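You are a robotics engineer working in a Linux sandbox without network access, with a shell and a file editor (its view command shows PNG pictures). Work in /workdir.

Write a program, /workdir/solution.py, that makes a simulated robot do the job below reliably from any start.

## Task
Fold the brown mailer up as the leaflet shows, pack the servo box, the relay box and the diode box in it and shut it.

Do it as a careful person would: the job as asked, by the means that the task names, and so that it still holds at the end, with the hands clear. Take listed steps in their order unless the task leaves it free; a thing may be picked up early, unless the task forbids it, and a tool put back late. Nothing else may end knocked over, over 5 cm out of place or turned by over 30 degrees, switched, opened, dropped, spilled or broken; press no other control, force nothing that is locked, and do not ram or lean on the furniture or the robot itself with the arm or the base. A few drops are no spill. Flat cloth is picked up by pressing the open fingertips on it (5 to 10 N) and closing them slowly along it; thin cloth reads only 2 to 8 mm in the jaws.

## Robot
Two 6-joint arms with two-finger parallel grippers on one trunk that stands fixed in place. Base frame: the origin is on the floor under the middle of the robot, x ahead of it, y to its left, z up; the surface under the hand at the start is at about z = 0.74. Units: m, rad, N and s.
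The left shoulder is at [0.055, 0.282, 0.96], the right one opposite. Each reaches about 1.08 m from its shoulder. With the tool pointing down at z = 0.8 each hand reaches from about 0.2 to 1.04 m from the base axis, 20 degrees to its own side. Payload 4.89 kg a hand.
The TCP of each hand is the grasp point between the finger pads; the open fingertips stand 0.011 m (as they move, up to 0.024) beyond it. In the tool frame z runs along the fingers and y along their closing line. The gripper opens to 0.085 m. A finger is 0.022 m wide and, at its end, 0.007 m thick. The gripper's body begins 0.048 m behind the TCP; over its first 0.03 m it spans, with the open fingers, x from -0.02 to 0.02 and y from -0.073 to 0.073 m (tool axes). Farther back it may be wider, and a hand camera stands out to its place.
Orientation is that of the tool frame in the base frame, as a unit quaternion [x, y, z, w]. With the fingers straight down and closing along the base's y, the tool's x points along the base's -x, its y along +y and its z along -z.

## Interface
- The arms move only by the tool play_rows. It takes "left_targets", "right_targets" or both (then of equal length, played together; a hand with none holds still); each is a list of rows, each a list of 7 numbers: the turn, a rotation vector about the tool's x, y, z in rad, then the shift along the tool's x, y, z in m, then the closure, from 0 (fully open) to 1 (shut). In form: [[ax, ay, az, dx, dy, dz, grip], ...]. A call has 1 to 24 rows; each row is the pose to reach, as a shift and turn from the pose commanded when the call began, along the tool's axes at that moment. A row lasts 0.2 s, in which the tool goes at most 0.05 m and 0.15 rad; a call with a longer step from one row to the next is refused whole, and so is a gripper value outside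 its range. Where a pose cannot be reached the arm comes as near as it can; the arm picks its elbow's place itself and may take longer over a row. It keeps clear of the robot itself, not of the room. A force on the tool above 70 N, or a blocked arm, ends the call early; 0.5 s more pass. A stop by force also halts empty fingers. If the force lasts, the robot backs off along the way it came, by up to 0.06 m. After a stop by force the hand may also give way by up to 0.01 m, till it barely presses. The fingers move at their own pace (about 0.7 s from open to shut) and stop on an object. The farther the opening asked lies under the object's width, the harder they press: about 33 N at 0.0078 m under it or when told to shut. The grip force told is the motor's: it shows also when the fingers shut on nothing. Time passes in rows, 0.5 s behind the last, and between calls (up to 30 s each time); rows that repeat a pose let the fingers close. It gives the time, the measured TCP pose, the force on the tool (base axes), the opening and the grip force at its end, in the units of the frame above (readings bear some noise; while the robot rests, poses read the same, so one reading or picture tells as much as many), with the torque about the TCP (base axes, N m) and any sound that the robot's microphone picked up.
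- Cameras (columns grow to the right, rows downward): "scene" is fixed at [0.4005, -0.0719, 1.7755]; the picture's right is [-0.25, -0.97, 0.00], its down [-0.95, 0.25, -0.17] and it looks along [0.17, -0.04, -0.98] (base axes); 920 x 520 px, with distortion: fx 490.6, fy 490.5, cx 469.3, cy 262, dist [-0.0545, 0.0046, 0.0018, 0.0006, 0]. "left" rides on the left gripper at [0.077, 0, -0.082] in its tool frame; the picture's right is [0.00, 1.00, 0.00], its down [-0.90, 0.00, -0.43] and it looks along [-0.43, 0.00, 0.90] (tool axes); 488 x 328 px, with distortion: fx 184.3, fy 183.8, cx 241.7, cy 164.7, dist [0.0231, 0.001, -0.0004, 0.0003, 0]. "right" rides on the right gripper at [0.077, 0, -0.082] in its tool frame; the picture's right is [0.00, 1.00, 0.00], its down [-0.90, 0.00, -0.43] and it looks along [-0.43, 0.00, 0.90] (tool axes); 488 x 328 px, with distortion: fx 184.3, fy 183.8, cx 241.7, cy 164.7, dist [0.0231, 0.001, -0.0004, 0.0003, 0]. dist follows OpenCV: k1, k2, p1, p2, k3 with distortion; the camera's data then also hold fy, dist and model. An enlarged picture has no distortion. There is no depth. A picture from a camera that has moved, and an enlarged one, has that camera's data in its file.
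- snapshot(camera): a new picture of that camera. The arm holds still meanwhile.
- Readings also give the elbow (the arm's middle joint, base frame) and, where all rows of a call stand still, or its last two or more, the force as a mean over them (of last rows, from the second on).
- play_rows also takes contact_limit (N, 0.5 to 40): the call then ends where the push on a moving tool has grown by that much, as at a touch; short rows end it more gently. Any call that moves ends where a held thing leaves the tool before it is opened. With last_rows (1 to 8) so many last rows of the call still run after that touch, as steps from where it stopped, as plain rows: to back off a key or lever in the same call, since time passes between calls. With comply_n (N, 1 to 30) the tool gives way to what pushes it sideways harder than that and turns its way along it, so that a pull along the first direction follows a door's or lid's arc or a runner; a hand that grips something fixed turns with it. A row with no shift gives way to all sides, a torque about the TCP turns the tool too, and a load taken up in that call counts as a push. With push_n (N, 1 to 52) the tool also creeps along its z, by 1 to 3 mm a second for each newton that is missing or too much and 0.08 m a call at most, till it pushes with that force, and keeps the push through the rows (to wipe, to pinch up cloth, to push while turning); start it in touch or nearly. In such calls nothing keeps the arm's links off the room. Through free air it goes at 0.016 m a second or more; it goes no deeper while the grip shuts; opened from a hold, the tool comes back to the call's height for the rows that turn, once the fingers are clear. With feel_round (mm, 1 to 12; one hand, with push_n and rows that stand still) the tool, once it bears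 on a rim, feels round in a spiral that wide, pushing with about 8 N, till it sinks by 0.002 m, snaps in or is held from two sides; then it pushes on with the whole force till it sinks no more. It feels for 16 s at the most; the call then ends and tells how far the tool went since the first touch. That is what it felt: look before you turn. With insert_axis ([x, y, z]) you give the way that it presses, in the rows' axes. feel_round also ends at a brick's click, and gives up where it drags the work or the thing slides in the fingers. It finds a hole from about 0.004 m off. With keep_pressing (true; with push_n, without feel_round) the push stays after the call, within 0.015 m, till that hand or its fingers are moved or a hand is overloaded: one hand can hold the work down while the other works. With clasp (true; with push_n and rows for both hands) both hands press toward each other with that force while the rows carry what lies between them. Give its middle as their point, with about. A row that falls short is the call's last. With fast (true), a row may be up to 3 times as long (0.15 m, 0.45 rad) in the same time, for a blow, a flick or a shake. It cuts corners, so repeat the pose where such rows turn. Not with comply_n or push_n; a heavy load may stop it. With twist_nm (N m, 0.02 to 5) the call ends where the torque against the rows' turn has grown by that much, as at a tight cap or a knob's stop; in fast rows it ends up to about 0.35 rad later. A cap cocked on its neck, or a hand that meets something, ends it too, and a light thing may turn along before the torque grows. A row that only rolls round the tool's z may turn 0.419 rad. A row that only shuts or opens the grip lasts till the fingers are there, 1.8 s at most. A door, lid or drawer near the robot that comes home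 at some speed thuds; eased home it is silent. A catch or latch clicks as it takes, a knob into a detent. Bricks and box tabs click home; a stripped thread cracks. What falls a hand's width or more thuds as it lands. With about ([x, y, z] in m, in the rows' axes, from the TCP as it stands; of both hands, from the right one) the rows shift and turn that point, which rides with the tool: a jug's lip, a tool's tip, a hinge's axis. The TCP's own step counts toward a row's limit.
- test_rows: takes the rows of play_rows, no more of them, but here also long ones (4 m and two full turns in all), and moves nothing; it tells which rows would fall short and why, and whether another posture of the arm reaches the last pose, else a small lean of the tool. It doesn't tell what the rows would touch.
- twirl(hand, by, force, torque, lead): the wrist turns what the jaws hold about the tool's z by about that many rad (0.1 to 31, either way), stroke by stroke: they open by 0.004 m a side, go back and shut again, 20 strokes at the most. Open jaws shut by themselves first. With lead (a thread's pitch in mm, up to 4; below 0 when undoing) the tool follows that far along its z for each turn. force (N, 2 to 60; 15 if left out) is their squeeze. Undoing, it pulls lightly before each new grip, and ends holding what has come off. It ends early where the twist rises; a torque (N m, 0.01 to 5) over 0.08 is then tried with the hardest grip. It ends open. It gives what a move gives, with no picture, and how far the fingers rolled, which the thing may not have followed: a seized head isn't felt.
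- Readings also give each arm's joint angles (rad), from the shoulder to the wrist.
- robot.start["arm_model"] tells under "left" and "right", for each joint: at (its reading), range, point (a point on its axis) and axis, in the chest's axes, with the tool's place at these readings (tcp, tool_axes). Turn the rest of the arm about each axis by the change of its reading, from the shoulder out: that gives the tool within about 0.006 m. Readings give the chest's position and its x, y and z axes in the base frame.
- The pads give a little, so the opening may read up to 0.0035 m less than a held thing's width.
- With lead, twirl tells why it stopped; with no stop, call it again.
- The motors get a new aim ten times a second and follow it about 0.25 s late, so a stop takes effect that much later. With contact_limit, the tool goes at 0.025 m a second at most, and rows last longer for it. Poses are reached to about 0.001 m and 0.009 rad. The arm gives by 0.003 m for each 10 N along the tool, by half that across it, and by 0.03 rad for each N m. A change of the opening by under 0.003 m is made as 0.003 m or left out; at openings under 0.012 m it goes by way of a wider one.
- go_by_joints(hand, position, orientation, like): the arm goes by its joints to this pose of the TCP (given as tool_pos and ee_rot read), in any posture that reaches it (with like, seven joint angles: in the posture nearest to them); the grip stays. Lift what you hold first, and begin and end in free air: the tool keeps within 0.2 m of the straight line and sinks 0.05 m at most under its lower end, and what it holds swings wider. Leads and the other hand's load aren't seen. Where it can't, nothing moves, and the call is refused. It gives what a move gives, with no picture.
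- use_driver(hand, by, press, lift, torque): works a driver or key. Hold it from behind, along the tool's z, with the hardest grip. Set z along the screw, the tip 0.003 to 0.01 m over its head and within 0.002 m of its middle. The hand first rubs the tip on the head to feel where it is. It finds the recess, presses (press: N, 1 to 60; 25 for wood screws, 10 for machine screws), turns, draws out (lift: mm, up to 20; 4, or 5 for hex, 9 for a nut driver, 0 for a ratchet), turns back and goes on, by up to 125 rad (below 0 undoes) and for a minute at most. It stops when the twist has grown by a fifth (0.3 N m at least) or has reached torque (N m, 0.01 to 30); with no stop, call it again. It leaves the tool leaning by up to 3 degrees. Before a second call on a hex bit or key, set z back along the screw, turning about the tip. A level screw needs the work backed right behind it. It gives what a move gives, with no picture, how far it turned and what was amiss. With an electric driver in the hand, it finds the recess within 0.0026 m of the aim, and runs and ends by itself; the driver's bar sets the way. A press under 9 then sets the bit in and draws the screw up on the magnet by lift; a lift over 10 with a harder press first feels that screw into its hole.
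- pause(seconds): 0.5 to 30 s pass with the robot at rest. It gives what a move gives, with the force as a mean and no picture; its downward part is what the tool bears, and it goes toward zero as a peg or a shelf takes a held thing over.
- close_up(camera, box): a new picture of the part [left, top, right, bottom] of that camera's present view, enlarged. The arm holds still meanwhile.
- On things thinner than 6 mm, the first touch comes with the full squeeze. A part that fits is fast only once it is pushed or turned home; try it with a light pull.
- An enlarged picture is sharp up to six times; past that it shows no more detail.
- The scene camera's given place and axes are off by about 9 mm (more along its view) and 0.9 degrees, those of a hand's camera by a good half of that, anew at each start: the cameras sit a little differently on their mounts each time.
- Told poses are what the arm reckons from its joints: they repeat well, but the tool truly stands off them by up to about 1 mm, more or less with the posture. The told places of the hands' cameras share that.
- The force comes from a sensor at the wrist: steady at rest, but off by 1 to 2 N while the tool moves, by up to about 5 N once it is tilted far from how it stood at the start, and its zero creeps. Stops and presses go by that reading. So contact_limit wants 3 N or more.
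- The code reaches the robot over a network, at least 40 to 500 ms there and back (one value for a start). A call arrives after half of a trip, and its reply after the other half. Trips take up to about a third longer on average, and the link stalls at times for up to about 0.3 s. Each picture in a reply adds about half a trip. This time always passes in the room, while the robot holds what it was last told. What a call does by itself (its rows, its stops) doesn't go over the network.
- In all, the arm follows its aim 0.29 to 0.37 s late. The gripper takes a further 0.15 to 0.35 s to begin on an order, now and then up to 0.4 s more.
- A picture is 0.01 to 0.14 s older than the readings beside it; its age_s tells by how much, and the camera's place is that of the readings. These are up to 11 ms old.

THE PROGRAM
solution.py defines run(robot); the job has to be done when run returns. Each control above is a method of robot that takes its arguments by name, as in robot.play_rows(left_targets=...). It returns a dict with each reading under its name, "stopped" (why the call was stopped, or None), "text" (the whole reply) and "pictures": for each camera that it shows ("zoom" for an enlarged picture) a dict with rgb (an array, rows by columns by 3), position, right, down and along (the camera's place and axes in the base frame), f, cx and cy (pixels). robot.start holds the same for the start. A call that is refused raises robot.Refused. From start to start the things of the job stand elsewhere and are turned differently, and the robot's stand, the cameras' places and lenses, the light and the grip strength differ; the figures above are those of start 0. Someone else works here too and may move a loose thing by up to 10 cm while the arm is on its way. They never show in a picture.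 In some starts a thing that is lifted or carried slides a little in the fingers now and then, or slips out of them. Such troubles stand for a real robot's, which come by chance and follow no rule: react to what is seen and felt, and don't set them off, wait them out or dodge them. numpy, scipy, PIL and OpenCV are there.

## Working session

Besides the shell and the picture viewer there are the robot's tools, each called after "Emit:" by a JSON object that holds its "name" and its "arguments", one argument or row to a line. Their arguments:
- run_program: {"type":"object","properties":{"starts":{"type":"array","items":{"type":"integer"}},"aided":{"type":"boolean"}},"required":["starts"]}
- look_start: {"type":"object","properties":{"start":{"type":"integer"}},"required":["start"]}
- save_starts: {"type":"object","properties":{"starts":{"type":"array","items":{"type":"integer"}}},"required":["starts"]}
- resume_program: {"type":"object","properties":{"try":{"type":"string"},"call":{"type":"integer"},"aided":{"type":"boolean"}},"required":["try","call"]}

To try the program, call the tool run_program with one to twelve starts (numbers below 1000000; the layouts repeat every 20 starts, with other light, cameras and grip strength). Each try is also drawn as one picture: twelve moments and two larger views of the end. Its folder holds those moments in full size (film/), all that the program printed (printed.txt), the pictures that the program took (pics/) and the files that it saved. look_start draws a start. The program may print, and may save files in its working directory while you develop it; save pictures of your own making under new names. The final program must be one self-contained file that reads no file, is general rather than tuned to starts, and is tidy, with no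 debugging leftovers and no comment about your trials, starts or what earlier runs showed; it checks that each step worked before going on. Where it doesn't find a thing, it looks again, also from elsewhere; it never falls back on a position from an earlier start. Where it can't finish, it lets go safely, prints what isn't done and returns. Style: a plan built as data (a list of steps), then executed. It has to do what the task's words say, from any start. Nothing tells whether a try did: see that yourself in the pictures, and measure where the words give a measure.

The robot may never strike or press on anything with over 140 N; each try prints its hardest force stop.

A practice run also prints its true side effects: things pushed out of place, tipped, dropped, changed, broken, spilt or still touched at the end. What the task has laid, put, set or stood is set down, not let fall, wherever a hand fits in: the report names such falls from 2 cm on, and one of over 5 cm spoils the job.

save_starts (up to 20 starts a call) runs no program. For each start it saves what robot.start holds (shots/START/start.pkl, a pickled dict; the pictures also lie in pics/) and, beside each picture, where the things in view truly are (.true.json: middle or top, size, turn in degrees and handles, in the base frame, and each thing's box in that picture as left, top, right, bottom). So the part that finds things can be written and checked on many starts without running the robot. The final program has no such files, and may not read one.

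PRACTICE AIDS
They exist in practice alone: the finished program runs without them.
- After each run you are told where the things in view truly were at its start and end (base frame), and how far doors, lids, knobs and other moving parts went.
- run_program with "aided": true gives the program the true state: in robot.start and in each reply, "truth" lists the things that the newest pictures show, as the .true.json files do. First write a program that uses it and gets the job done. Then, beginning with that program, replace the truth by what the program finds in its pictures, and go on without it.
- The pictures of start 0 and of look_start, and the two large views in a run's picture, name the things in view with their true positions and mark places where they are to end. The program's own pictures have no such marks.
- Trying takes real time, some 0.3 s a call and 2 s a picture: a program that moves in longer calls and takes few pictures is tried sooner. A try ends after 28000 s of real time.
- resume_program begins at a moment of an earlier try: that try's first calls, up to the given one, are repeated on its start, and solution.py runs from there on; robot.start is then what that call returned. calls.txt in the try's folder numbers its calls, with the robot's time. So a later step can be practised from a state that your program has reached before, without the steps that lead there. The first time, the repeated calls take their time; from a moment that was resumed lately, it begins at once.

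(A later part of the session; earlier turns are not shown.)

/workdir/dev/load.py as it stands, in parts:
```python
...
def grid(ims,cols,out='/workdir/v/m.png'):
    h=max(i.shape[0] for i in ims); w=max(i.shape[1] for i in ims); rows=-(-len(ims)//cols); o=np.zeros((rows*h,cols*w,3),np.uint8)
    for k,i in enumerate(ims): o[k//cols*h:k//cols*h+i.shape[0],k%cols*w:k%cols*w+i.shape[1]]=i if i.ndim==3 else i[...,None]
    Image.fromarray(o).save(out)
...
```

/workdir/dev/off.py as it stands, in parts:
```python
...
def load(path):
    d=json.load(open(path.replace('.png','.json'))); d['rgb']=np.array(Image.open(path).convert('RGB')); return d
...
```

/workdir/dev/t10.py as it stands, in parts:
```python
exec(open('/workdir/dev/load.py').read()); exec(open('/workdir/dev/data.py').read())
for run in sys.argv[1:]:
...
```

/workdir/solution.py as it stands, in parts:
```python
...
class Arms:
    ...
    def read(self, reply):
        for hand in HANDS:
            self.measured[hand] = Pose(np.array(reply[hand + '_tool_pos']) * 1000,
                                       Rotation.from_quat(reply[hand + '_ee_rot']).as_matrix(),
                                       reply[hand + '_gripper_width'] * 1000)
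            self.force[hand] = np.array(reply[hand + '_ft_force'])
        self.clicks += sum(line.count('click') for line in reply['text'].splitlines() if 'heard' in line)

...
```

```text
truly, parts that move: brown mailer right inner wall turns from 90 (shut) to 0 (open) degrees: 0 at the start, 0 to 101.7 on the way, 98.6 at the end; brown mailer right wall top turns from 90 (shut) to 0 (open) degrees: 0 at the start, -1 to 97.8 on the way, 80.6 at the end; brown mailer right front ear turns from 90 (shut) to 0 (open) degrees: -0 at the start, -73.2 to 166.9 on the way, 90 at the end; brown mailer right outer wall turns from 90 (shut) to 0 (open) degrees: -0 at the start, -0.3 to 90.4 on the way, 89.6 at the end; brown mailer left back ear turns from 90 (shut) to 0 (open) degrees: 0 at the start, -64 to 161.1 on the way, 90 at the end; brown mailer left lid wing turns from 90 (shut) to 0 (open) degrees: 0 at the start, 0 to 172 on the way, 95.8 at the end; brown mailer left wall top turns from 90 (shut) to 0 (open) degrees: 0 at the start, -0.8 to 99 on the way, 80.6 at the end; brown mailer left outer wall turns from 90 (shut) to 0 (open) degrees: -0 at the start, -1.8 to 90.4 on the way, 89.6 at the end
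The mailer is folded, packed and shut.

start 63: the program ran to its end; ended at 663 s after 405 calls; force stops 0; side effects: none; picture: runs/068_start63/film.png
truly, at the start (base frame, m): brown mailer middle [0.519, -0.023, 0.741], turned -105.0 degrees; servo box middle [0.54, 0.261, 0.75], turned 112.0 degrees; brown mailer inside top [0.523, -0.024, 0.743], turned -105.0 degrees; relay box middle [0.566, -0.235, 0.75], turned -51.0 degrees; diode box middle [0.762, -0.288, 0.752], turned -53.0 degrees; brown mailer left wall top middle [0.558, 0.122, 0.741], turned to 0.0 degrees (shut 90.0, open 0.0); brown mailer left inner wall middle [0.566, 0.152, 0.741], turned to 0.0 degrees (shut 90.0, open 0.0); brown mailer left outer wall middle [0.55, 0.09, 0.741], turned to -0.0 degrees (shut 90.0, open 0.0); brown mailer left front ear middle [0.469, 0.103, 0.741], turned to -0.0 degrees (shut 90.0, open 0.0); brown mailer left back ear middle [0.626, 0.061, 0.741], turned to 0.0 degrees (shut 90.0, open 0.0); brown mailer front wall middle [0.439, -0.001, 0.741], turned to 0.0 degrees (shut 90.0, open 0.0); brown mailer back wall middle [0.599, -0.045, 0.741], turned to -0.0 degrees (shut 90.0, open 0.0); brown mailer left lid wing middle [0.704, 0.029, 0.741], turned to 0.0 degrees (shut 90.0, open 0.0); brown mailer lid middle [0.678, -0.066, 0.741], turned to -0.0 degrees (shut 90.0, open 0.0); brown mailer right lid wing middle [0.653, -0.161, 0.741], turned to 0.0 degrees (shut 90.0, open 0.0); brown mailer right back ear middle [0.569, -0.149, 0.741], turned to 0.0 degrees (shut 90.0, open 0.0)
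truly, at the end (base frame, m): brown mailer middle [0.469, -0.003, 0.741], turned -89.0 degrees; brown mailer left wall top middle [0.468, 0.082, 0.8], turned to 81.0 degrees (shut 90.0, open 0.0); brown mailer right wall top middle [0.471, -0.088, 0.8], turned to 80.5 degrees (shut 90.0, open 0.0); brown mailer left outer wall middle [0.468, 0.086, 0.771], turned to 89.6 degrees (shut 90.0, open 0.0); brown mailer left lid wing middle [0.469, 0.073, 0.777], turned to 94.6 degrees (shut 90.0, open 0.0); brown mailer left inner wall middle [0.468, 0.079, 0.772], turned to 98.2 degrees (shut 90.0, open 0.0); brown mailer right outer wall middle [0.471, -0.091, 0.771], turned to 89.6 degrees (shut 90.0, open 0.0); brown mailer right lid wing middle [0.471, -0.079, 0.777], turned to 91.8 degrees (shut 90.0, open 0.0); brown mailer right inner wall middle [0.47, -0.084, 0.772], turned to 98.7 degrees (shut 90.0, open 0.0); brown mailer lid middle [0.47, -0.003, 0.798], turned to 90.6 degrees (shut 90.0, open 0.0); brown mailer tuck flap middle [0.418, -0.003, 0.772], turned to 89.0 degrees (shut 90.0, open 0.0); brown mailer front wall middle [0.415, -0.004, 0.77], turned to 89.8 degrees (shut 90.0, open 0.0); brown mailer back wall middle [0.523, -0.002, 0.771], turned to 90.5 degrees (shut 90.0, open 0.0)
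truly, parts that move: brown mailer left wall top turns from 90 (shut) to 0 (open) degrees: 0 at the start, -0.9 to 97.8 on the way, 81 at the end; brown mailer left inner wall turns from 90 (shut) to 0 (open) degrees: 0 at the start, 0 to 100.5 on the way, 98.2 at the end; brown mailer left outer wall turns from 90 (shut) to 0 (open) degrees: -0 at the start, -0.5 to 90.4 on the way, 89.6 at the end; brown mailer left front ear turns from 90 (shut) to 0 (open) degrees: -0 at the start, -70.9 to 166.7 on the way, 89.5 at the end; brown mailer left back ear turns from 90 (shut) to 0 (open) degrees: 0 at the start, -48.2 to 159.9 on the way, 89.5 at the end; brown mailer front wall turns from 90 (shut) to 0 (open) degrees: 0 at the start, 0 to 161.8 on the way, 89.8 at the end; brown mailer back wall turns from 90 (shut) to 0 (open) degrees: -0 at the start, -0 to 155.3 on the way, 90.5 at the end; brown mailer left lid wing turns from 90 (shut) to 0 (open) degrees: 0 at the start, 0 to 172 on the way, 94.6 at the end
The mailer is folded, packed and shut.

start 64: the program ran to its end; ended at 698 s after 404 calls; force stops 0; side effects: none; picture: runs/068_start64/film.png
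truly, at the start (base frame, m): brown mailer middle [0.562, -0.049, 0.741], turned 23.0 degrees; servo box middle [0.677, 0.185, 0.75], turned -2.0 degrees; brown mailer inside top [0.56, -0.046, 0.743], turned 23.0 degrees; relay box middle [0.778, -0.175, 0.75], turned -82.0 degrees; diode box middle [0.825, -0.001, 0.75], turned 13.0 degrees; brown mailer right lid wing middle [0.588, 0.141, 0.741], turned to 0.0 degrees (shut 90.0, open 0.0); brown mailer tuck flap middle [0.468, 0.174, 0.741], turned to -0.0 degrees (shut 90.0, open 0.0); brown mailer left front ear middle [0.494, -0.167, 0.741], turned to -0.0 degrees (shut 90.0, open 0.0); brown mailer lid middle [0.498, 0.102, 0.741], turned to -0.0 degrees (shut 90.0, open 0.0); brown mailer front wall middle [0.594, -0.125, 0.741], turned to 0.0 degrees (shut 90.0, open 0.0); brown mailer right back ear middle [0.63, 0.068, 0.741], turned to 0.0 degrees (shut 90.0, open 0.0); brown mailer back wall middle [0.53, 0.027, 0.741], turned to -0.0 degrees (shut 90.0, open 0.0); brown mailer left outer wall middle [0.454, -0.095, 0.741], turned to -0.0 degrees (shut 90.0, open 0.0); brown mailer left lid wing middle [0.407, 0.065, 0.741], turned to 0.0 degrees (shut 90.0, open 0.0); brown mailer left wall top middle [0.424, -0.107, 0.741], turned to 0.0 degrees (shut 90.0, open 0.0); brown mailer right front ear middle [0.694, -0.082, 0.741], turned to -0.0 degrees (shut 90.0, open 0.0)
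truly, at the end (base frame, m): brown mailer middle [0.519, -0.003, 0.741], turned -89.0 degrees; brown mailer left wall top middle [0.518, 0.083, 0.8], turned to 82.3 degrees (shut 90.0, open 0.0); brown mailer right wall top middle [0.52, -0.088, 0.8], turned to 82.4 degrees (shut 90.0, open 0.0); brown mailer left front ear middle [0.487, 0.082, 0.769], turned to 89.5 degrees (shut 90.0, open 0.0); brown mailer left lid wing middle [0.518, 0.073, 0.778], turned to 92.2 degrees (shut 90.0, open 0.0); brown mailer left outer wall middle [0.518, 0.086, 0.771], turned to 89.6 degrees (shut 90.0, open 0.0); brown mailer right lid wing middle [0.52, -0.079, 0.778], turned to 91.4 degrees (shut 90.0, open 0.0); brown mailer right outer wall middle [0.52, -0.091, 0.771], turned to 89.6 degrees (shut 90.0, open 0.0); brown mailer left inner wall middle [0.518, 0.079, 0.772], turned to 96.9 degrees (shut 90.0, open 0.0); brown mailer right inner wall middle [0.52, -0.084, 0.772], turned to 96.9 degrees (shut 90.0, open 0.0); brown mailer lid middle [0.52, -0.003, 0.799], turned to 89.4 degrees (shut 90.0, open 0.0); brown mailer tuck flap middle [0.468, -0.003, 0.774], turned to 90.1 degrees (shut 90.0, open 0.0); brown mailer front wall middle [0.464, -0.003, 0.77], turned to 89.3 degrees (shut 90.0, open 0.0); brown mailer back wall middle [0.572, -0.002, 0.771], turned to 90.8 degrees (shut 90.0, open 0.0)
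truly, parts that move: brown mailer right lid wing turns from 90 (shut) to 0 (open) degrees: 0 at the start, -0.1 to 171.4 on the way, 91.4 at the end; brown mailer tuck flap turns from 90 (shut) to 0 (open) degrees: -0 at the start, -0 to 110.4 on the way, 90.1 at the end; brown mailer left front ear turns from 90 (shut) to 0 (open) degrees: -0 at the start, -63.1 to 165 on the way, 89.5 at the end; brown mailer lid turns from 90 (shut) to 0 (open) degrees: -0 at the start, -23.4 to 89.5 on the way, 89.4 at the end; brown mailer front wall turns from 90 (shut) to 0 (open) degrees: 0 at the start, 0 to 159.8 on the way, 89.3 at the end; brown mailer right back ear turns from 90 (shut) to 0 (open) degrees: 0 at the start, -52 to 160.8 on the way, 89.5 at the end; brown mailer back wall turns from 90 (shut) to 0 (open) degrees: -0 at the start, -0 to 156.5 on the way, 90.8 at the end; brown mailer left outer wall turns from 90 (shut) to 0 (open) degrees: -0 at the start, -0.8 to 90.4 on the way, 89.6 at the end
The mailer is folded, packed and shut.

start 65: the program ran to its end; ended at 700 s after 394 calls; force stops 0; side effects: none; picture: runs/068_start65/film.png
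truly, at the start (base frame, m): brown mailer middle [0.454, -0.036, 0.741], turned -72.0 degrees; servo box middle [0.531, 0.243, 0.75], turned -17.0 degrees; brown mailer inside top [0.458, -0.035, 0.743], turned -72.0 degrees; relay box middle [0.56, -0.257, 0.75], turned 99.0 degrees; diode box middle [0.744, -0.198, 0.75], turned -33.0 degrees; brown mailer left lid wing middle [0.582, 0.107, 0.741], turned to 0.0 degrees (shut 90.0, open 0.0); brown mailer left back ear middle [0.499, 0.092, 0.741], turned to 0.0 degrees (shut 90.0, open 0.0); brown mailer lid middle [0.611, 0.014, 0.741], turned to -0.0 degrees (shut 90.0, open 0.0); brown mailer back wall middle [0.533, -0.011, 0.741], turned to -0.0 degrees (shut 90.0, open 0.0); brown mailer left outer wall middle [0.419, 0.076, 0.741], turned to -0.0 degrees (shut 90.0, open 0.0); brown mailer left wall top middle [0.409, 0.106, 0.741], turned to 0.0 degrees (shut 90.0, open 0.0); brown mailer left inner wall middle [0.399, 0.137, 0.741], turned to 0.0 degrees (shut 90.0, open 0.0); brown mailer tuck flap middle [0.685, 0.037, 0.741], turned to -0.0 degrees (shut 90.0, open 0.0); brown mailer right inner wall middle [0.509, -0.209, 0.741], turned to 0.0 degrees (shut 90.0, open 0.0); brown mailer right wall top middle [0.5, -0.179, 0.741], turned to 0.0 degrees (shut 90.0, open 0.0); brown mailer right lid wing middle [0.641, -0.08, 0.741], turned to 0.0 degrees (shut 90.0, open 0.0)
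truly, at the end (base frame, m): brown mailer middle [0.466, -0.002, 0.741], turned -91.0 degrees; brown mailer left wall top middle [0.467, 0.083, 0.8], turned to 81.8 degrees (shut 90.0, open 0.0); brown mailer right wall top middle [0.466, -0.087, 0.8], turned to 80.7 degrees (shut 90.0, open 0.0); brown mailer left outer wall middle [0.467, 0.087, 0.771], turned to 89.6 degrees (shut 90.0, open 0.0); brown mailer right outer wall middle [0.466, -0.09, 0.771], turned to 89.6 degrees (shut 90.0, open 0.0); brown mailer left lid wing middle [0.468, 0.074, 0.776], turned to 93.6 degrees (shut 90.0, open 0.0); brown mailer left inner wall middle [0.467, 0.08, 0.772], turned to 97.4 degrees (shut 90.0, open 0.0); brown mailer right lid wing middle [0.467, -0.077, 0.776], turned to 93.6 degrees (shut 90.0, open 0.0); brown mailer right inner wall middle [0.466, -0.083, 0.772], turned to 98.5 degrees (shut 90.0, open 0.0); brown mailer lid middle [0.467, -0.002, 0.798], turned to 91.4 degrees (shut 90.0, open 0.0); brown mailer tuck flap middle [0.415, -0.001, 0.77], turned to 88.1 degrees (shut 90.0, open 0.0); brown mailer front wall middle [0.412, -0.001, 0.77], turned to 89.7 degrees (shut 90.0, open 0.0); brown mailer back wall middle [0.52, -0.002, 0.771], turned to 90.7 degrees (shut 90.0, open 0.0)
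truly, parts that move: brown mailer left lid wing turns from 90 (shut) to 0 (open) degrees: 0 at the start, -0.4 to 172 on the way, 93.6 at the end; brown mailer left back ear turns from 90 (shut) to 0 (open) degrees: 0 at the start, -52.6 to 161.4 on the way, 89.5 at the end; brown mailer lid turns from 90 (shut) to 0 (open) degrees: -0 at the start, -23.2 to 91.4 on the way, 91.4 at the end; brown mailer back wall turns from 90 (shut) to 0 (open) degrees: -0 at the start, -0 to 156.6 on the way, 90.7 at the end; brown mailer left outer wall turns from 90 (shut) to 0 (open) degrees: -0 at the start, -1.2 to 90.4 on the way, 89.6 at the end; brown mailer left wall top turns from 90 (shut) to 0 (open) degrees: 0 at the start, -0.8 to 98.1 on the way, 81.8 at the end; brown mailer left inner wall turns from 90 (shut) to 0 (open) degrees: 0 at the start, 0 to 101.5 on the way, 97.4 at the end; brown mailer tuck flap turns from 90 (shut) to 0 (open) degrees: -0 at the start, -0 to 110.9 on the way, 88.1 at the end
The mailer is folded, packed and shut.

start 66: the program ran to its end; ended at 832 s after 432 calls; force stops 0; side effects: none; picture: runs/068_start66/film.png
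truly, at the start (base frame, m): brown mailer middle [0.598, 0.17, 0.741], turned -141.0 degrees; servo box middle [0.465, 0.38, 0.75], turned -50.0 degrees; brown mailer inside top [0.6, 0.167, 0.743], turned -141.0 degrees; relay box middle [0.44, -0.116, 0.75], turned 118.0 degrees; diode box middle [0.558, -0.082, 0.75], turned -3.0 degrees; brown mailer left front ear middle [0.63, 0.302, 0.741], turned to -0.0 degrees (shut 90.0, open 0.0); brown mailer left inner wall middle [0.739, 0.285, 0.741], turned to 0.0 degrees (shut 90.0, open 0.0); brown mailer left wall top middle [0.714, 0.265, 0.741], turned to 0.0 degrees (shut 90.0, open 0.0); brown mailer right lid wing middle [0.626, -0.02, 0.741], turned to 0.0 degrees (shut 90.0, open 0.0); brown mailer left outer wall middle [0.689, 0.244, 0.741], turned to -0.0 degrees (shut 90.0, open 0.0); brown mailer right back ear middle [0.565, 0.038, 0.741], turned to 0.0 degrees (shut 90.0, open 0.0); brown mailer front wall middle [0.546, 0.234, 0.741], turned to 0.0 degrees (shut 90.0, open 0.0); brown mailer right inner wall middle [0.457, 0.055, 0.741], turned to 0.0 degrees (shut 90.0, open 0.0); brown mailer right wall top middle [0.482, 0.075, 0.741], turned to 0.0 degrees (shut 90.0, open 0.0); brown mailer right outer wall middle [0.507, 0.096, 0.741], turned to -0.0 degrees (shut 90.0, open 0.0); brown mailer lid middle [0.702, 0.042, 0.741], turned to -0.0 degrees (shut 90.0, open 0.0)
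truly, at the end (base frame, m): brown mailer middle [0.472, 0.048, 0.741], turned -89.0 degrees; brown mailer left wall top middle [0.47, 0.133, 0.8], turned to 81.5 degrees (shut 90.0, open 0.0); brown mailer right wall top middle [0.473, -0.037, 0.8], turned to 80.5 degrees (shut 90.0, open 0.0); brown mailer right front ear middle [0.443, -0.038, 0.769], turned to 89.5 degrees (shut 90.0, open 0.0); brown mailer left outer wall middle [0.47, 0.136, 0.771], turned to 89.6 degrees (shut 90.0, open 0.0); brown mailer left lid wing middle [0.471, 0.124, 0.778], turned to 92.3 degrees (shut 90.0, open 0.0); brown mailer right outer wall middle [0.473, -0.041, 0.771], turned to 89.6 degrees (shut 90.0, open 0.0); brown mailer right lid wing middle [0.474, -0.028, 0.778], turned to 93.4 degrees (shut 90.0, open 0.0); brown mailer left inner wall middle [0.471, 0.129, 0.772], turned to 97.7 degrees (shut 90.0, open 0.0); brown mailer right inner wall middle [0.473, -0.034, 0.772], turned to 98.7 degrees (shut 90.0, open 0.0); brown mailer lid middle [0.473, 0.048, 0.799], turned to 90.2 degrees (shut 90.0, open 0.0); brown mailer tuck flap middle [0.421, 0.047, 0.773], turned to 89.4 degrees (shut 90.0, open 0.0); brown mailer front wall middle [0.418, 0.047, 0.77], turned to 89.9 degrees (shut 90.0, open 0.0); brown mailer back wall middle [0.526, 0.049, 0.771], turned to 90.5 degrees (shut 90.0, open 0.0)
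truly, parts that move: brown mailer left front ear turns from 90 (shut) to 0 (open) degrees: -0 at the start, -75.8 to 166.5 on the way, 89.5 at the end; brown mailer left inner wall turns from 90 (shut) to 0 (open) degrees: 0 at the start, 0 to 107.5 on the way, 97.7 at the end; brown mailer left wall top turns from 90 (shut) to 0 (open) degrees: 0 at the start, -0.8 to 97.9 on the way, 81.5 at the end; brown mailer right lid wing turns from 90 (shut) to 0 (open) degrees: 0 at the start, 0 to 172 on the way, 93.4 at the end; brown mailer left outer wall turns from 90 (shut) to 0 (open) degrees: -0 at the start, -1.2 to 90.4 on the way, 89.6 at the end; brown mailer right back ear turns from 90 (shut) to 0 (open) degrees: 0 at the start, -67.3 to 164.2 on the way, 89.5 at the end; brown mailer front wall turns from 90 (shut) to 0 (open) degrees: 0 at the start, 0 to 162.6 on the way, 89.9 at the end; brown mailer right inner wall turns from 90 (shut) to 0 (open) degrees: 0 at the start, 0 to 107.3 on the way, 98.7 at the end
Trouble in "set the diode box aside": stopped in row 14 (right hand): the held thing left the tool; the commanded pose is now the measured one
The mailer is folded, packed and shut.

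start 67: the program ran to its end; ended at 695 s after 417 calls; force stops 0; side effects: none; picture: runs/068_start67/film.png
truly, at the start (base frame, m): brown mailer middle [0.487, 0.014, 0.741], turned -74.0 degrees; servo box middle [0.512, 0.26, 0.75], turned -31.0 degrees; brown mailer inside top [0.49, 0.015, 0.743], turned -74.0 degrees; relay box middle [0.389, -0.207, 0.75], turned 167.0 degrees; diode box middle [0.574, -0.245, 0.75], turned -132.0 degrees; brown mailer left lid wing middle [0.618, 0.154, 0.741], turned to 0.0 degrees (shut 90.0, open 0.0); brown mailer left back ear middle [0.535, 0.141, 0.741], turned to 0.0 degrees (shut 90.0, open 0.0); brown mailer lid middle [0.645, 0.059, 0.741], turned to -0.0 degrees (shut 90.0, open 0.0); brown mailer left outer wall middle [0.454, 0.127, 0.741], turned to -0.0 degrees (shut 90.0, open 0.0); brown mailer left wall top middle [0.445, 0.158, 0.741], turned to 0.0 degrees (shut 90.0, open 0.0); brown mailer back wall middle [0.566, 0.037, 0.741], turned to -0.0 degrees (shut 90.0, open 0.0); brown mailer left inner wall middle [0.436, 0.188, 0.741], turned to 0.0 degrees (shut 90.0, open 0.0); brown mailer tuck flap middle [0.719, 0.081, 0.741], turned to -0.0 degrees (shut 90.0, open 0.0); brown mailer left front ear middle [0.378, 0.095, 0.741], turned to -0.0 degrees (shut 90.0, open 0.0); brown mailer right lid wing middle [0.672, -0.035, 0.741], turned to 0.0 degrees (shut 90.0, open 0.0); brown mailer right back ear middle [0.595, -0.068, 0.741], turned to 0.0 degrees (shut 90.0, open 0.0)
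truly, at the end (base frame, m): brown mailer middle [0.466, -0.004, 0.741], turned -88.0 degrees; brown mailer left wall top middle [0.463, 0.081, 0.8], turned to 81.2 degrees (shut 90.0, open 0.0); brown mailer right wall top middle [0.469, -0.089, 0.8], turned to 81.0 degrees (shut 90.0, open 0.0); brown mailer left front ear middle [0.432, 0.08, 0.769], turned to 89.5 degrees (shut 90.0, open 0.0); brown mailer right front ear middle [0.438, -0.09, 0.769], turned to 89.5 degrees (shut 90.0, open 0.0); brown mailer left outer wall middle [0.463, 0.084, 0.771], turned to 89.6 degrees (shut 90.0, open 0.0); brown mailer left lid wing middle [0.464, 0.072, 0.778], turned to 92.0 degrees (shut 90.0, open 0.0); brown mailer right outer wall middle [0.469, -0.093, 0.771], turned to 89.6 degrees (shut 90.0, open 0.0); brown mailer left inner wall middle [0.463, 0.077, 0.772], turned to 98.0 degrees (shut 90.0, open 0.0); brown mailer right lid wing middle [0.469, -0.081, 0.778], turned to 91.3 degrees (shut 90.0, open 0.0); brown mailer right inner wall middle [0.468, -0.085, 0.772], turned to 98.2 degrees (shut 90.0, open 0.0); brown mailer lid middle [0.466, -0.004, 0.799], turned to 89.9 degrees (shut 90.0, open 0.0); brown mailer tuck flap middle [0.414, -0.006, 0.773], turned to 89.6 degrees (shut 90.0, open 0.0); brown mailer front wall middle [0.412, -0.006, 0.77], turned to 89.5 degrees (shut 90.0, open 0.0); brown mailer back wall middle [0.519, -0.002, 0.771], turned to 90.8 degrees (shut 90.0, open 0.0)
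truly, parts that move: brown mailer left lid wing turns from 90 (shut) to 0 (open) degrees: 0 at the start, 0 to 172 on the way, 92 at the end; brown mailer left back ear turns from 90 (shut) to 0 (open) degrees: 0 at the start, -55.3 to 160.2 on the way, 89.5 at the end; brown mailer lid turns from 90 (shut) to 0 (open) degrees: -0 at the start, -23.1 to 90 on the way, 89.9 at the end; brown mailer left outer wall turns from 90 (shut) to 0 (open) degrees: -0 at the start, -1.3 to 90.4 on the way, 89.6 at the end; brown mailer left wall top turns from 90 (shut) to 0 (open) degrees: 0 at the start, -0.7 to 98 on the way, 81.2 at the end; brown mailer back wall turns from 90 (shut) to 0 (open) degrees: -0 at the start, -0 to 157.4 on the way, 90.8 at the end; brown mailer left inner wall turns from 90 (shut) to 0 (open) degrees: 0 at the start, 0 to 110.5 on the way, 98 at the end; brown mailer tuck flap turns from 90 (shut) to 0 (open) degrees: -0 at the start, -0 to 110.2 on the way, 89.6 at the end
The mailer is folded, packed and shut.

start 70: the program ran to its end; ended at 716 s after 409 calls; force stops 0; side effects: none; picture: runs/068_start70/film.png
truly, at the start (base frame, m): brown mailer middle [0.644, 0.045, 0.741], turned -81.0 degrees; servo box middle [0.437, 0.158, 0.75], turned 95.0 degrees; brown mailer inside top [0.648, 0.045, 0.743], turned -81.0 degrees; relay box middle [0.591, -0.189, 0.75], turned -97.0 degrees; diode box middle [0.858, -0.139, 0.75], turned -143.0 degrees; brown mailer right inner wall middle [0.671, -0.135, 0.741], turned to 0.0 degrees (shut 90.0, open 0.0); brown mailer left inner wall middle [0.617, 0.224, 0.741], turned to 0.0 degrees (shut 90.0, open 0.0); brown mailer right wall top middle [0.666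, -0.104, 0.741], turned to 0.0 degrees (shut 90.0, open 0.0); brown mailer left back ear middle [0.709, 0.164, 0.741], turned to 0.0 degrees (shut 90.0, open 0.0); brown mailer left wall top middle [0.622, 0.193, 0.741], turned to 0.0 degrees (shut 90.0, open 0.0); brown mailer right outer wall middle [0.662, -0.072, 0.741], turned to -0.0 degrees (shut 90.0, open 0.0); brown mailer left lid wing middle [0.793, 0.166, 0.741], turned to 0.0 degrees (shut 90.0, open 0.0); brown mailer left outer wall middle [0.627, 0.161, 0.741], turned to -0.0 degrees (shut 90.0, open 0.0); brown mailer right back ear middle [0.741, -0.051, 0.741], turned to 0.0 degrees (shut 90.0, open 0.0); brown mailer right front ear middle [0.579, -0.075, 0.741], turned to -0.0 degrees (shut 90.0, open 0.0); brown mailer right lid wing middle [0.822, -0.028, 0.741], turned to 0.0 degrees (shut 90.0, open 0.0)
truly, at the end (base frame, m): brown mailer middle [0.47, -0.002, 0.741], turned -89.0 degrees; brown mailer left wall top middle [0.468, 0.083, 0.8], turned to 81.1 degrees (shut 90.0, open 0.0); brown mailer right wall top middle [0.471, -0.088, 0.8], turned to 80.2 degrees (shut 90.0, open 0.0); brown mailer left outer wall middle [0.468, 0.086, 0.771], turned to 89.6 degrees (shut 90.0, open 0.0); brown mailer left lid wing middle [0.469, 0.073, 0.777], turned to 94.1 degrees (shut 90.0, open 0.0); brown mailer left inner wall middle [0.468, 0.079, 0.772], turned to 98.1 degrees (shut 90.0, open 0.0); brown mailer right outer wall middle [0.471, -0.091, 0.771], turned to 89.6 degrees (shut 90.0, open 0.0); brown mailer right lid wing middle [0.472, -0.078, 0.777], turned to 94.1 degrees (shut 90.0, open 0.0); brown mailer right inner wall middle [0.471, -0.084, 0.772], turned to 99.0 degrees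 (shut 90.0, open 0.0); brown mailer lid middle [0.47, -0.002, 0.798], turned to 91.1 degrees (shut 90.0, open 0.0); brown mailer tuck flap middle [0.418, -0.003, 0.771], turned to 88.5 degrees (shut 90.0, open 0.0); brown mailer front wall middle [0.415, -0.003, 0.77], turned to 89.8 degrees (shut 90.0, open 0.0); brown mailer back wall middle [0.523, -0.001, 0.771], turned to 90.6 degrees (shut 90.0, open 0.0)
truly, parts that move: brown mailer right inner wall turns from 90 (shut) to 0 (open) degrees: 0 at the start, 0 to 101.1 on the way, 99 at the end; brown mailer left inner wall turns from 90 (shut) to 0 (open) degrees: 0 at the start, 0 to 107.4 on the way, 98.1 at the end; brown mailer right wall top turns from 90 (shut) to 0 (open) degrees: 0 at the start, -1.1 to 98 on the way, 80.2 at the end; brown mailer left back ear turns from 90 (shut) to 0 (open) degrees: 0 at the start, -50.3 to 160.8 on the way, 89.5 at the end; brown mailer left wall top turns from 90 (shut) to 0 (open) degrees: 0 at the start, -0.9 to 97.9 on the way, 81.1 at the end; brown mailer right outer wall turns from 90 (shut) to 0 (open) degrees: -0 at the start, -0.4 to 90.4 on the way, 89.6 at the end; brown mailer left lid wing turns from 90 (shut) to 0 (open) degrees: 0 at the start, -0.1 to 172 on the way, 94.1 at the end; brown mailer left outer wall turns from 90 (shut) to 0 (open) degrees: -0 at the start, -1.4 to 90.4 on the way, 89.6 at the end
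The mailer is folded, packed and shut.

start 72: the program ran to its end; ended at 715 s after 418 calls; force stops 0; side effects: none; picture: runs/068_start72/film.png
truly, at the start (base frame, m): brown mailer middle [0.661, -0.08, 0.741], turned 44.0 degrees; servo box middle [0.858, 0.204, 0.75], turned -126.0 degrees; brown mailer inside top [0.658, -0.077, 0.743], turned 44.0 degrees; relay box middle [0.579, -0.308, 0.75], turned -28.0 degrees; diode box middle [0.87, -0.124, 0.75], turned -80.0 degrees; brown mailer tuck flap middle [0.491, 0.093, 0.741], turned to -0.0 degrees (shut 90.0, open 0.0); brown mailer right lid wing middle [0.616, 0.107, 0.741], turned to 0.0 degrees (shut 90.0, open 0.0); brown mailer lid middle [0.546, 0.038, 0.741], turned to -0.0 degrees (shut 90.0, open 0.0); brown mailer left inner wall middle [0.532, -0.207, 0.741], turned to 0.0 degrees (shut 90.0, open 0.0); brown mailer back wall middle [0.603, -0.02, 0.741], turned to -0.0 degrees (shut 90.0, open 0.0); brown mailer right back ear middle [0.681, 0.055, 0.741], turned to 0.0 degrees (shut 90.0, open 0.0); brown mailer left wall top middle [0.554, -0.185, 0.741], turned to 0.0 degrees (shut 90.0, open 0.0); brown mailer left lid wing middle [0.475, -0.031, 0.741], turned to 0.0 degrees (shut 90.0, open 0.0); brown mailer left outer wall middle [0.577, -0.162, 0.741], turned to -0.0 degrees (shut 90.0, open 0.0); brown mailer left front ear middle [0.641, -0.214, 0.741], turned to -0.0 degrees (shut 90.0, open 0.0); brown mailer left back ear middle [0.527, -0.097, 0.741], turned to 0.0 degrees (shut 90.0, open 0.0)
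truly, at the end (base frame, m): brown mailer middle [0.519, -0.003, 0.741], turned -89.0 degrees; brown mailer left wall top middle [0.517, 0.082, 0.8], turned to 81.9 degrees (shut 90.0, open 0.0); brown mailer right wall top middle [0.521, -0.089, 0.8], turned to 81.7 degrees (shut 90.0, open 0.0); brown mailer left front ear middle [0.486, 0.081, 0.769], turned to 89.5 degrees (shut 90.0, open 0.0); brown mailer right front ear middle [0.49, -0.089, 0.769], turned to 89.5 degrees (shut 90.0, open 0.0); brown mailer left outer wall middle [0.517, 0.085, 0.771], turned to 89.6 degrees (shut 90.0, open 0.0); brown mailer left lid wing middle [0.518, 0.072, 0.777], turned to 93.8 degrees (shut 90.0, open 0.0); brown mailer right outer wall middle [0.521, -0.092, 0.771], turned to 89.6 degrees (shut 90.0, open 0.0); brown mailer left inner wall middle [0.517, 0.078, 0.772], turned to 97.3 degrees (shut 90.0, open 0.0); brown mailer right lid wing middle [0.521, -0.08, 0.777], turned to 92.1 degrees (shut 90.0, open 0.0); brown mailer right inner wall middle [0.521, -0.085, 0.772], turned to 97.5 degrees (shut 90.0, open 0.0); brown mailer lid middle [0.519, -0.003, 0.798], turned to 90.7 degrees (shut 90.0, open 0.0); brown mailer tuck flap middle [0.467, -0.005, 0.771], turned to 88.8 degrees (shut 90.0, open 0.0); brown mailer front wall middle [0.464, -0.005, 0.77], turned to 89.4 degrees (shut 90.0, open 0.0); brown mailer back wall middle [0.572, -0.002, 0.771], turned to 90.9 degrees (shut 90.0, open 0.0)
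truly, parts that move: brown mailer tuck flap turns from 90 (shut) to 0 (open) degrees: -0 at the start, -0 to 109.8 on the way, 88.8 at the end; brown mailer right lid wing turns from 90 (shut) to 0 (open) degrees: 0 at the start, 0 to 172 on the way, 92.1 at the end; brown mailer lid turns from 90 (shut) to 0 (open) degrees: -0 at the start, -22.4 to 90.7 on the way, 90.7 at the end; brown mailer left inner wall turns from 90 (shut) to 0 (open) degrees: 0 at the start, 0 to 101.3 on the way, 97.3 at the end; brown mailer back wall turns from 90 (shut) to 0 (open) degrees: -0 at the start, -0 to 157 on the way, 90.9 at the end; brown mailer right back ear turns from 90 (shut) to 0 (open) degrees: 0 at the start, -53.9 to 161.5 on the way, 89.5 at the end; brown mailer left wall top turns from 90 (shut) to 0 (open) degrees: 0 at the start, -1.1 to 98.3 on the way, 81.9 at the end; brown mailer left lid wing turns from 90 (shut) to 0 (open) degrees: 0 at the start, 0 to 172 on the way, 93.8 at the end
The mailer is folded, packed and shut.

start 77: the program ran to its end; ended at 778 s after 409 calls; force stops 0; side effects: none; picture: runs/068_start77/film.png
truly, at the start (base frame, m): brown mailer middle [0.791, 0.049, 0.741], turned 115.0 degrees; servo box middle [0.564, 0.207, 0.75], turned 29.0 degrees; brown mailer inside top [0.787, 0.047, 0.743], turned 115.0 degrees; relay box middle [0.651, -0.286, 0.75], turned 154.0 degrees; diode box middle [0.75, -0.349, 0.752], turned -112.0 degrees; brown mailer right lid wing middle [0.6, 0.069, 0.741], turned to 0.0 degrees (shut 90.0, open 0.0); brown mailer right back ear middle [0.671, 0.113, 0.741], turned to 0.0 degrees (shut 90.0, open 0.0); brown mailer right inner wall middle [0.715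, 0.214, 0.741], turned to 0.0 degrees (shut 90.0, open 0.0); brown mailer right wall top middle [0.728, 0.185, 0.741], turned to 0.0 degrees (shut 90.0, open 0.0); brown mailer right outer wall middle [0.741, 0.156, 0.741], turned to -0.0 degrees (shut 90.0, open 0.0); brown mailer lid middle [0.641, -0.02, 0.741], turned to -0.0 degrees (shut 90.0, open 0.0); brown mailer tuck flap middle [0.571, -0.052, 0.741], turned to -0.0 degrees (shut 90.0, open 0.0); brown mailer back wall middle [0.715, 0.014, 0.741], turned to -0.0 degrees (shut 90.0, open 0.0); brown mailer right front ear middle [0.819, 0.182, 0.741], turned to -0.0 degrees (shut 90.0, open 0.0); brown mailer left lid wing middle [0.682, -0.109, 0.741], turned to 0.0 degrees (shut 90.0, open 0.0)
truly, at the end (base frame, m): brown mailer middle [0.513, -0.004, 0.741], turned -90.0 degrees; brown mailer left wall top middle [0.513, 0.081, 0.8], turned to 82.1 degrees (shut 90.0, open 0.0); brown mailer right wall top middle [0.513, -0.089, 0.8], turned to 81.8 degrees (shut 90.0, open 0.0); brown mailer left front ear middle [0.482, 0.081, 0.769], turned to 89.5 degrees (shut 90.0, open 0.0); brown mailer left outer wall middle [0.513, 0.085, 0.771], turned to 89.6 degrees (shut 90.0, open 0.0); brown mailer left lid wing middle [0.513, 0.072, 0.777], turned to 93.9 degrees (shut 90.0, open 0.0); brown mailer left inner wall middle [0.513, 0.078, 0.772], turned to 97.1 degrees (shut 90.0, open 0.0); brown mailer right outer wall middle [0.513, -0.092, 0.771], turned to 89.6 degrees (shut 90.0, open 0.0); brown mailer right lid wing middle [0.514, -0.079, 0.777], turned to 93.8 degrees (shut 90.0, open 0.0); brown mailer right inner wall middle [0.513, -0.085, 0.772], turned to 97.4 degrees (shut 90.0, open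 0.0); brown mailer lid middle [0.514, -0.004, 0.798], turned to 90.5 degrees (shut 90.0, open 0.0); brown mailer tuck flap middle [0.462, -0.004, 0.772], turned to 89.1 degrees (shut 90.0, open 0.0); brown mailer front wall middle [0.459, -0.004, 0.77], turned to 89.5 degrees (shut 90.0, open 0.0); brown mailer back wall middle [0.566, -0.004, 0.771], turned to 90.7 degrees (shut 90.0, open 0.0)
truly, parts that move: brown mailer right lid wing turns from 90 (shut) to 0 (open) degrees: 0 at the start, 0 to 172 on the way, 93.8 at the end; brown mailer right back ear turns from 90 (shut) to 0 (open) degrees: 0 at the start, -56.5 to 161.5 on the way, 89.5 at the end; brown mailer right inner wall turns from 90 (shut) to 0 (open) degrees: 0 at the start, 0 to 101.6 on the way, 97.4 at the end; brown mailer right wall top turns from 90 (shut) to 0 (open) degrees: 0 at the start, -1 to 98.6 on the way, 81.8 at the end; brown mailer right outer wall turns from 90 (shut) to 0 (open) degrees: -0 at the start, -0.8 to 90.4 on the way, 89.6 at the end; brown mailer lid turns from 90 (shut) to 0 (open) degrees: -0 at the start, -22.5 to 90.5 on the way, 90.5 at the end; brown mailer tuck flap turns from 90 (shut) to 0 (open) degrees: -0 at the start, -0 to 108.7 on the way, 89.1 at the end; brown mailer back wall turns from 90 (shut) to 0 (open) degrees: -0 at the start, -0 to 157.6 on the way, 90.7 at the end
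The mailer is folded, packed and shut.
```

```bash
cd /workdir && cp solution.py solution_068.py && cp -r src src_bak_068 && ls runs/068_start60/film && python3 - <<'EOF'
exec(open('/workdir/dev/load.py').read())
ims=[]
for r in sorted(glob.glob('/workdir/runs/068_*')):
    fs=sorted(glob.glob(r+'/pics/*_zoom*.png'),key=lambda f:int(os.path.basename(f).split('_')[0]))
    for f in (fs[-3],fs[-1]):
        im=np.array(Image.open(f).convert('RGB').resize((260,230))); cv2.putText(im,r[-2:],(5,20),0,0.7,(255,255,0),2); ims.append(im)
grid(ims,6)
EOF
ls v | head -50 | tr '\n' ' '
```

```text
00_0s.png
01_27s.png
02_65s.png
03_99s.png
04_131s.png
05_182s.png
06_226s.png
07_323s.png
08_453s.png
09_560s.png
10_659s.png
11_740s.png
a.png a.txt b.png b.txt layouts.png leaf.png m.png m0.png m12.png m16.png m4.png m8.png mall.png o_041_start0.txt o_041_start12.txt o_041_start17.txt o_041_start4.txt o_041_start5.txt o_047_start21.txt o_047_start22.txt o_047_start23.txt o_047_start26.txt o_047_start27.txt o_047_start30.txt o_052_start28.txt o_052_start31.txt o_052_start34.txt o_052_start35.txt o_052_start36.txt o_052_start38.txt o_063_start35.txt o_063_start48.txt o_063_start49.txt o_063_start51.txt o_063_start53.txt o_063_start54.txt o_063_start56.txt o_063_start58.txt o_063_start59.txt trk_041_start0.pkl trk_041_start12.pkl trk_041_start17.pkl trk_041_start4.pkl trk_041_start5.pkl trk_047_start21.pkl trk_047_start23.pkl trk_047_start26.pkl trk_047_start30.pkl trk_052_start28.pkl trk_052_start31.pkl 
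```

View /workdir/v/m.png

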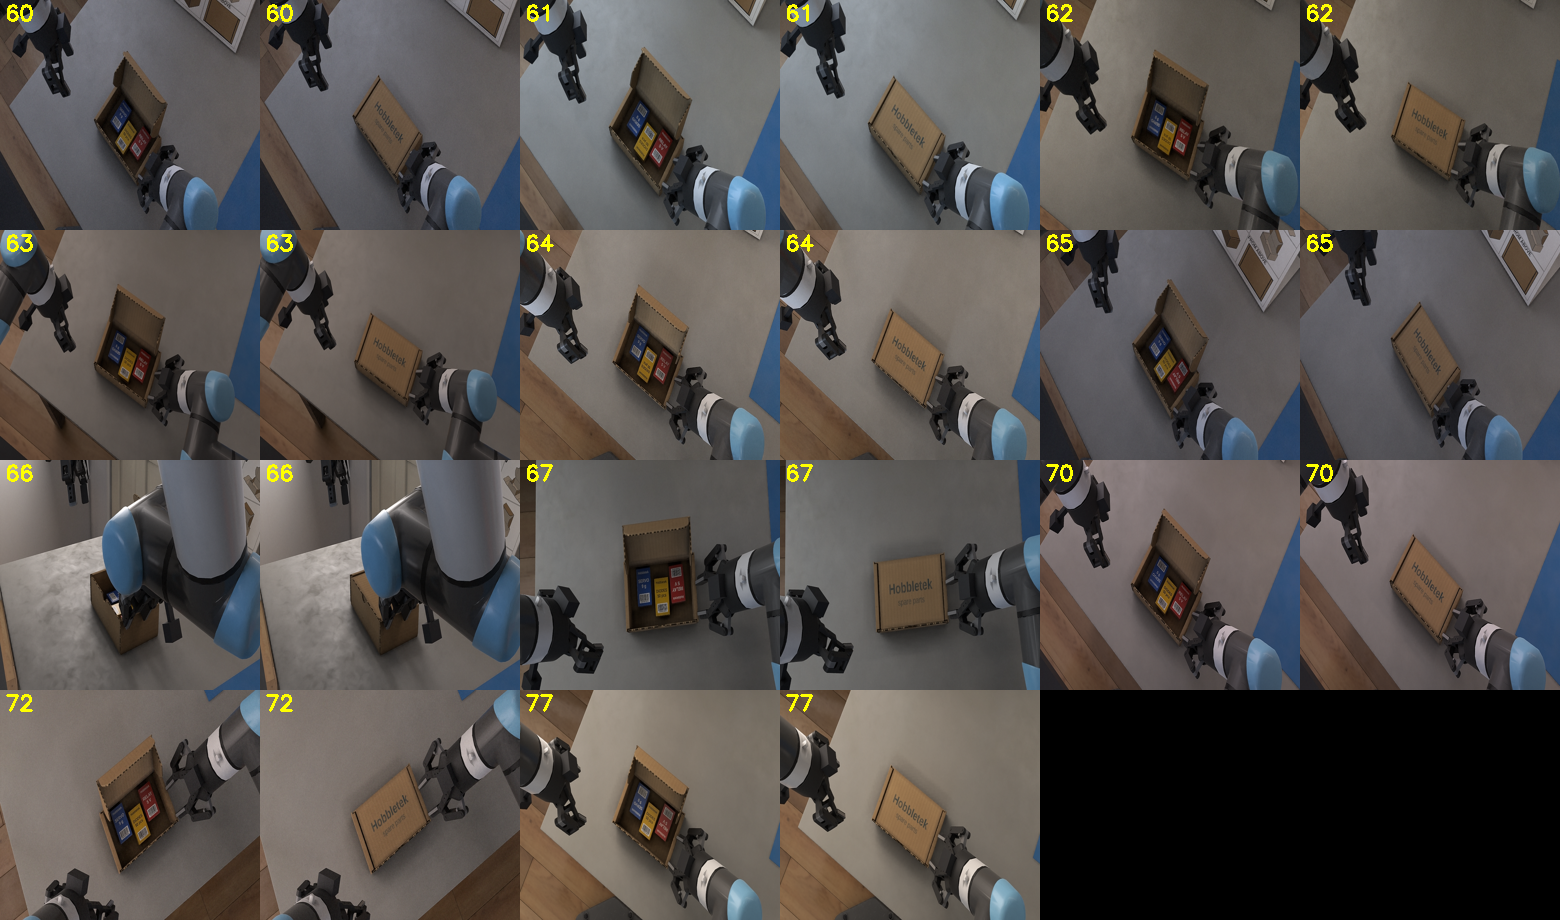

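View /workdir/runs/068_start66/film.png

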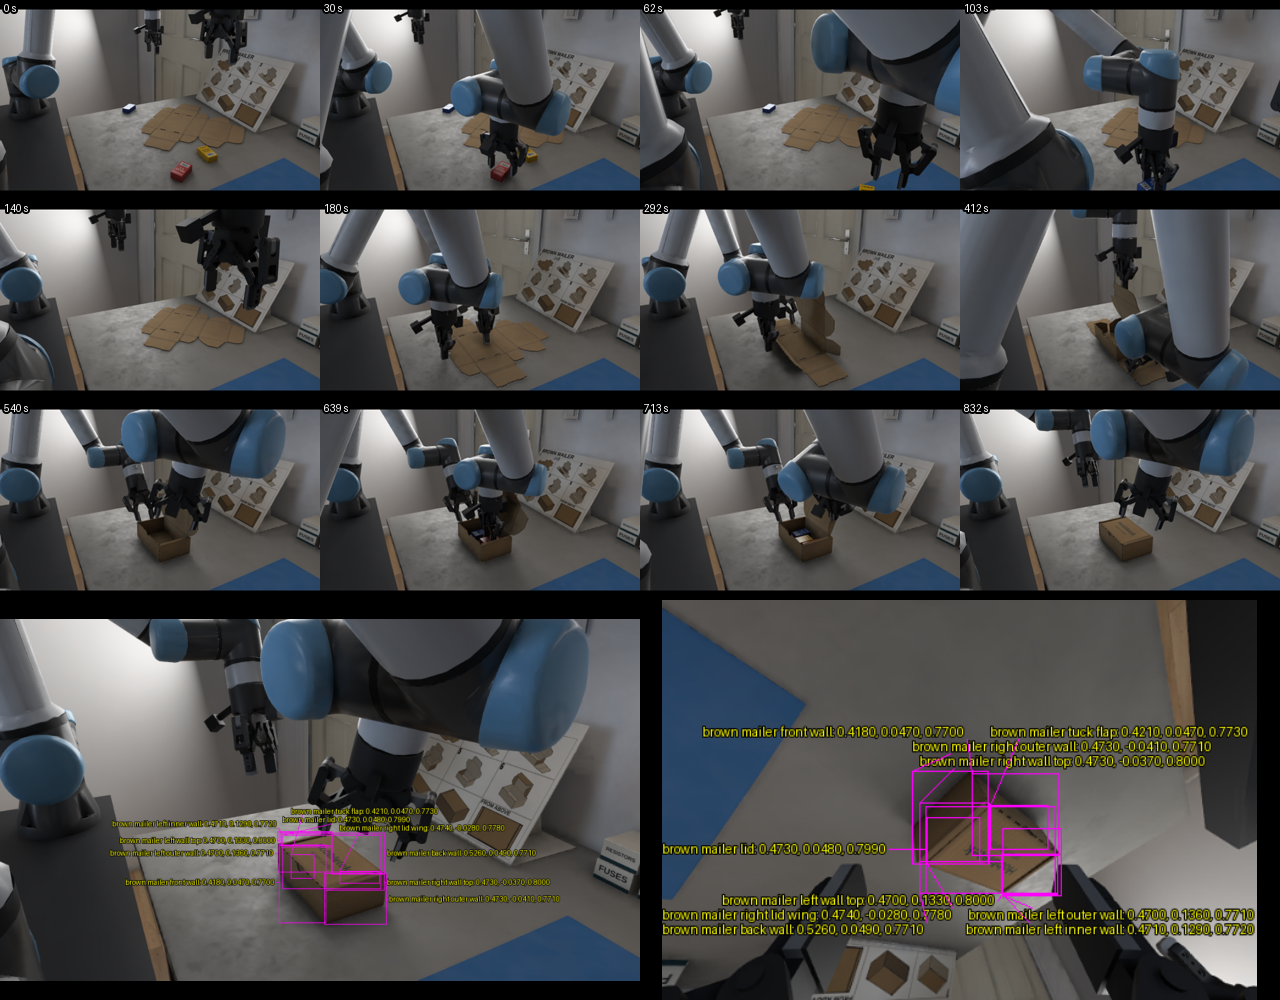

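```bash
cd /workdir && python3 - <<'EOF'
exec(open('/workdir/dev/load.py').read())
fs=sorted(glob.glob('/workdir/runs/068_start66/pics/*_left.png'),key=lambda f:int(os.path.basename(f).split('_')[0]))
fr=sorted(glob.glob('/workdir/runs/068_start66/pics/*_right.png'),key=lambda f:int(os.path.basename(f).split('_')[0]))
grid([np.array(Image.open(f).convert('RGB')) for f in (fs[-2],fr[-2],fs[-1],fr[-1])],2)
EOF
```

```text
(no output)
```

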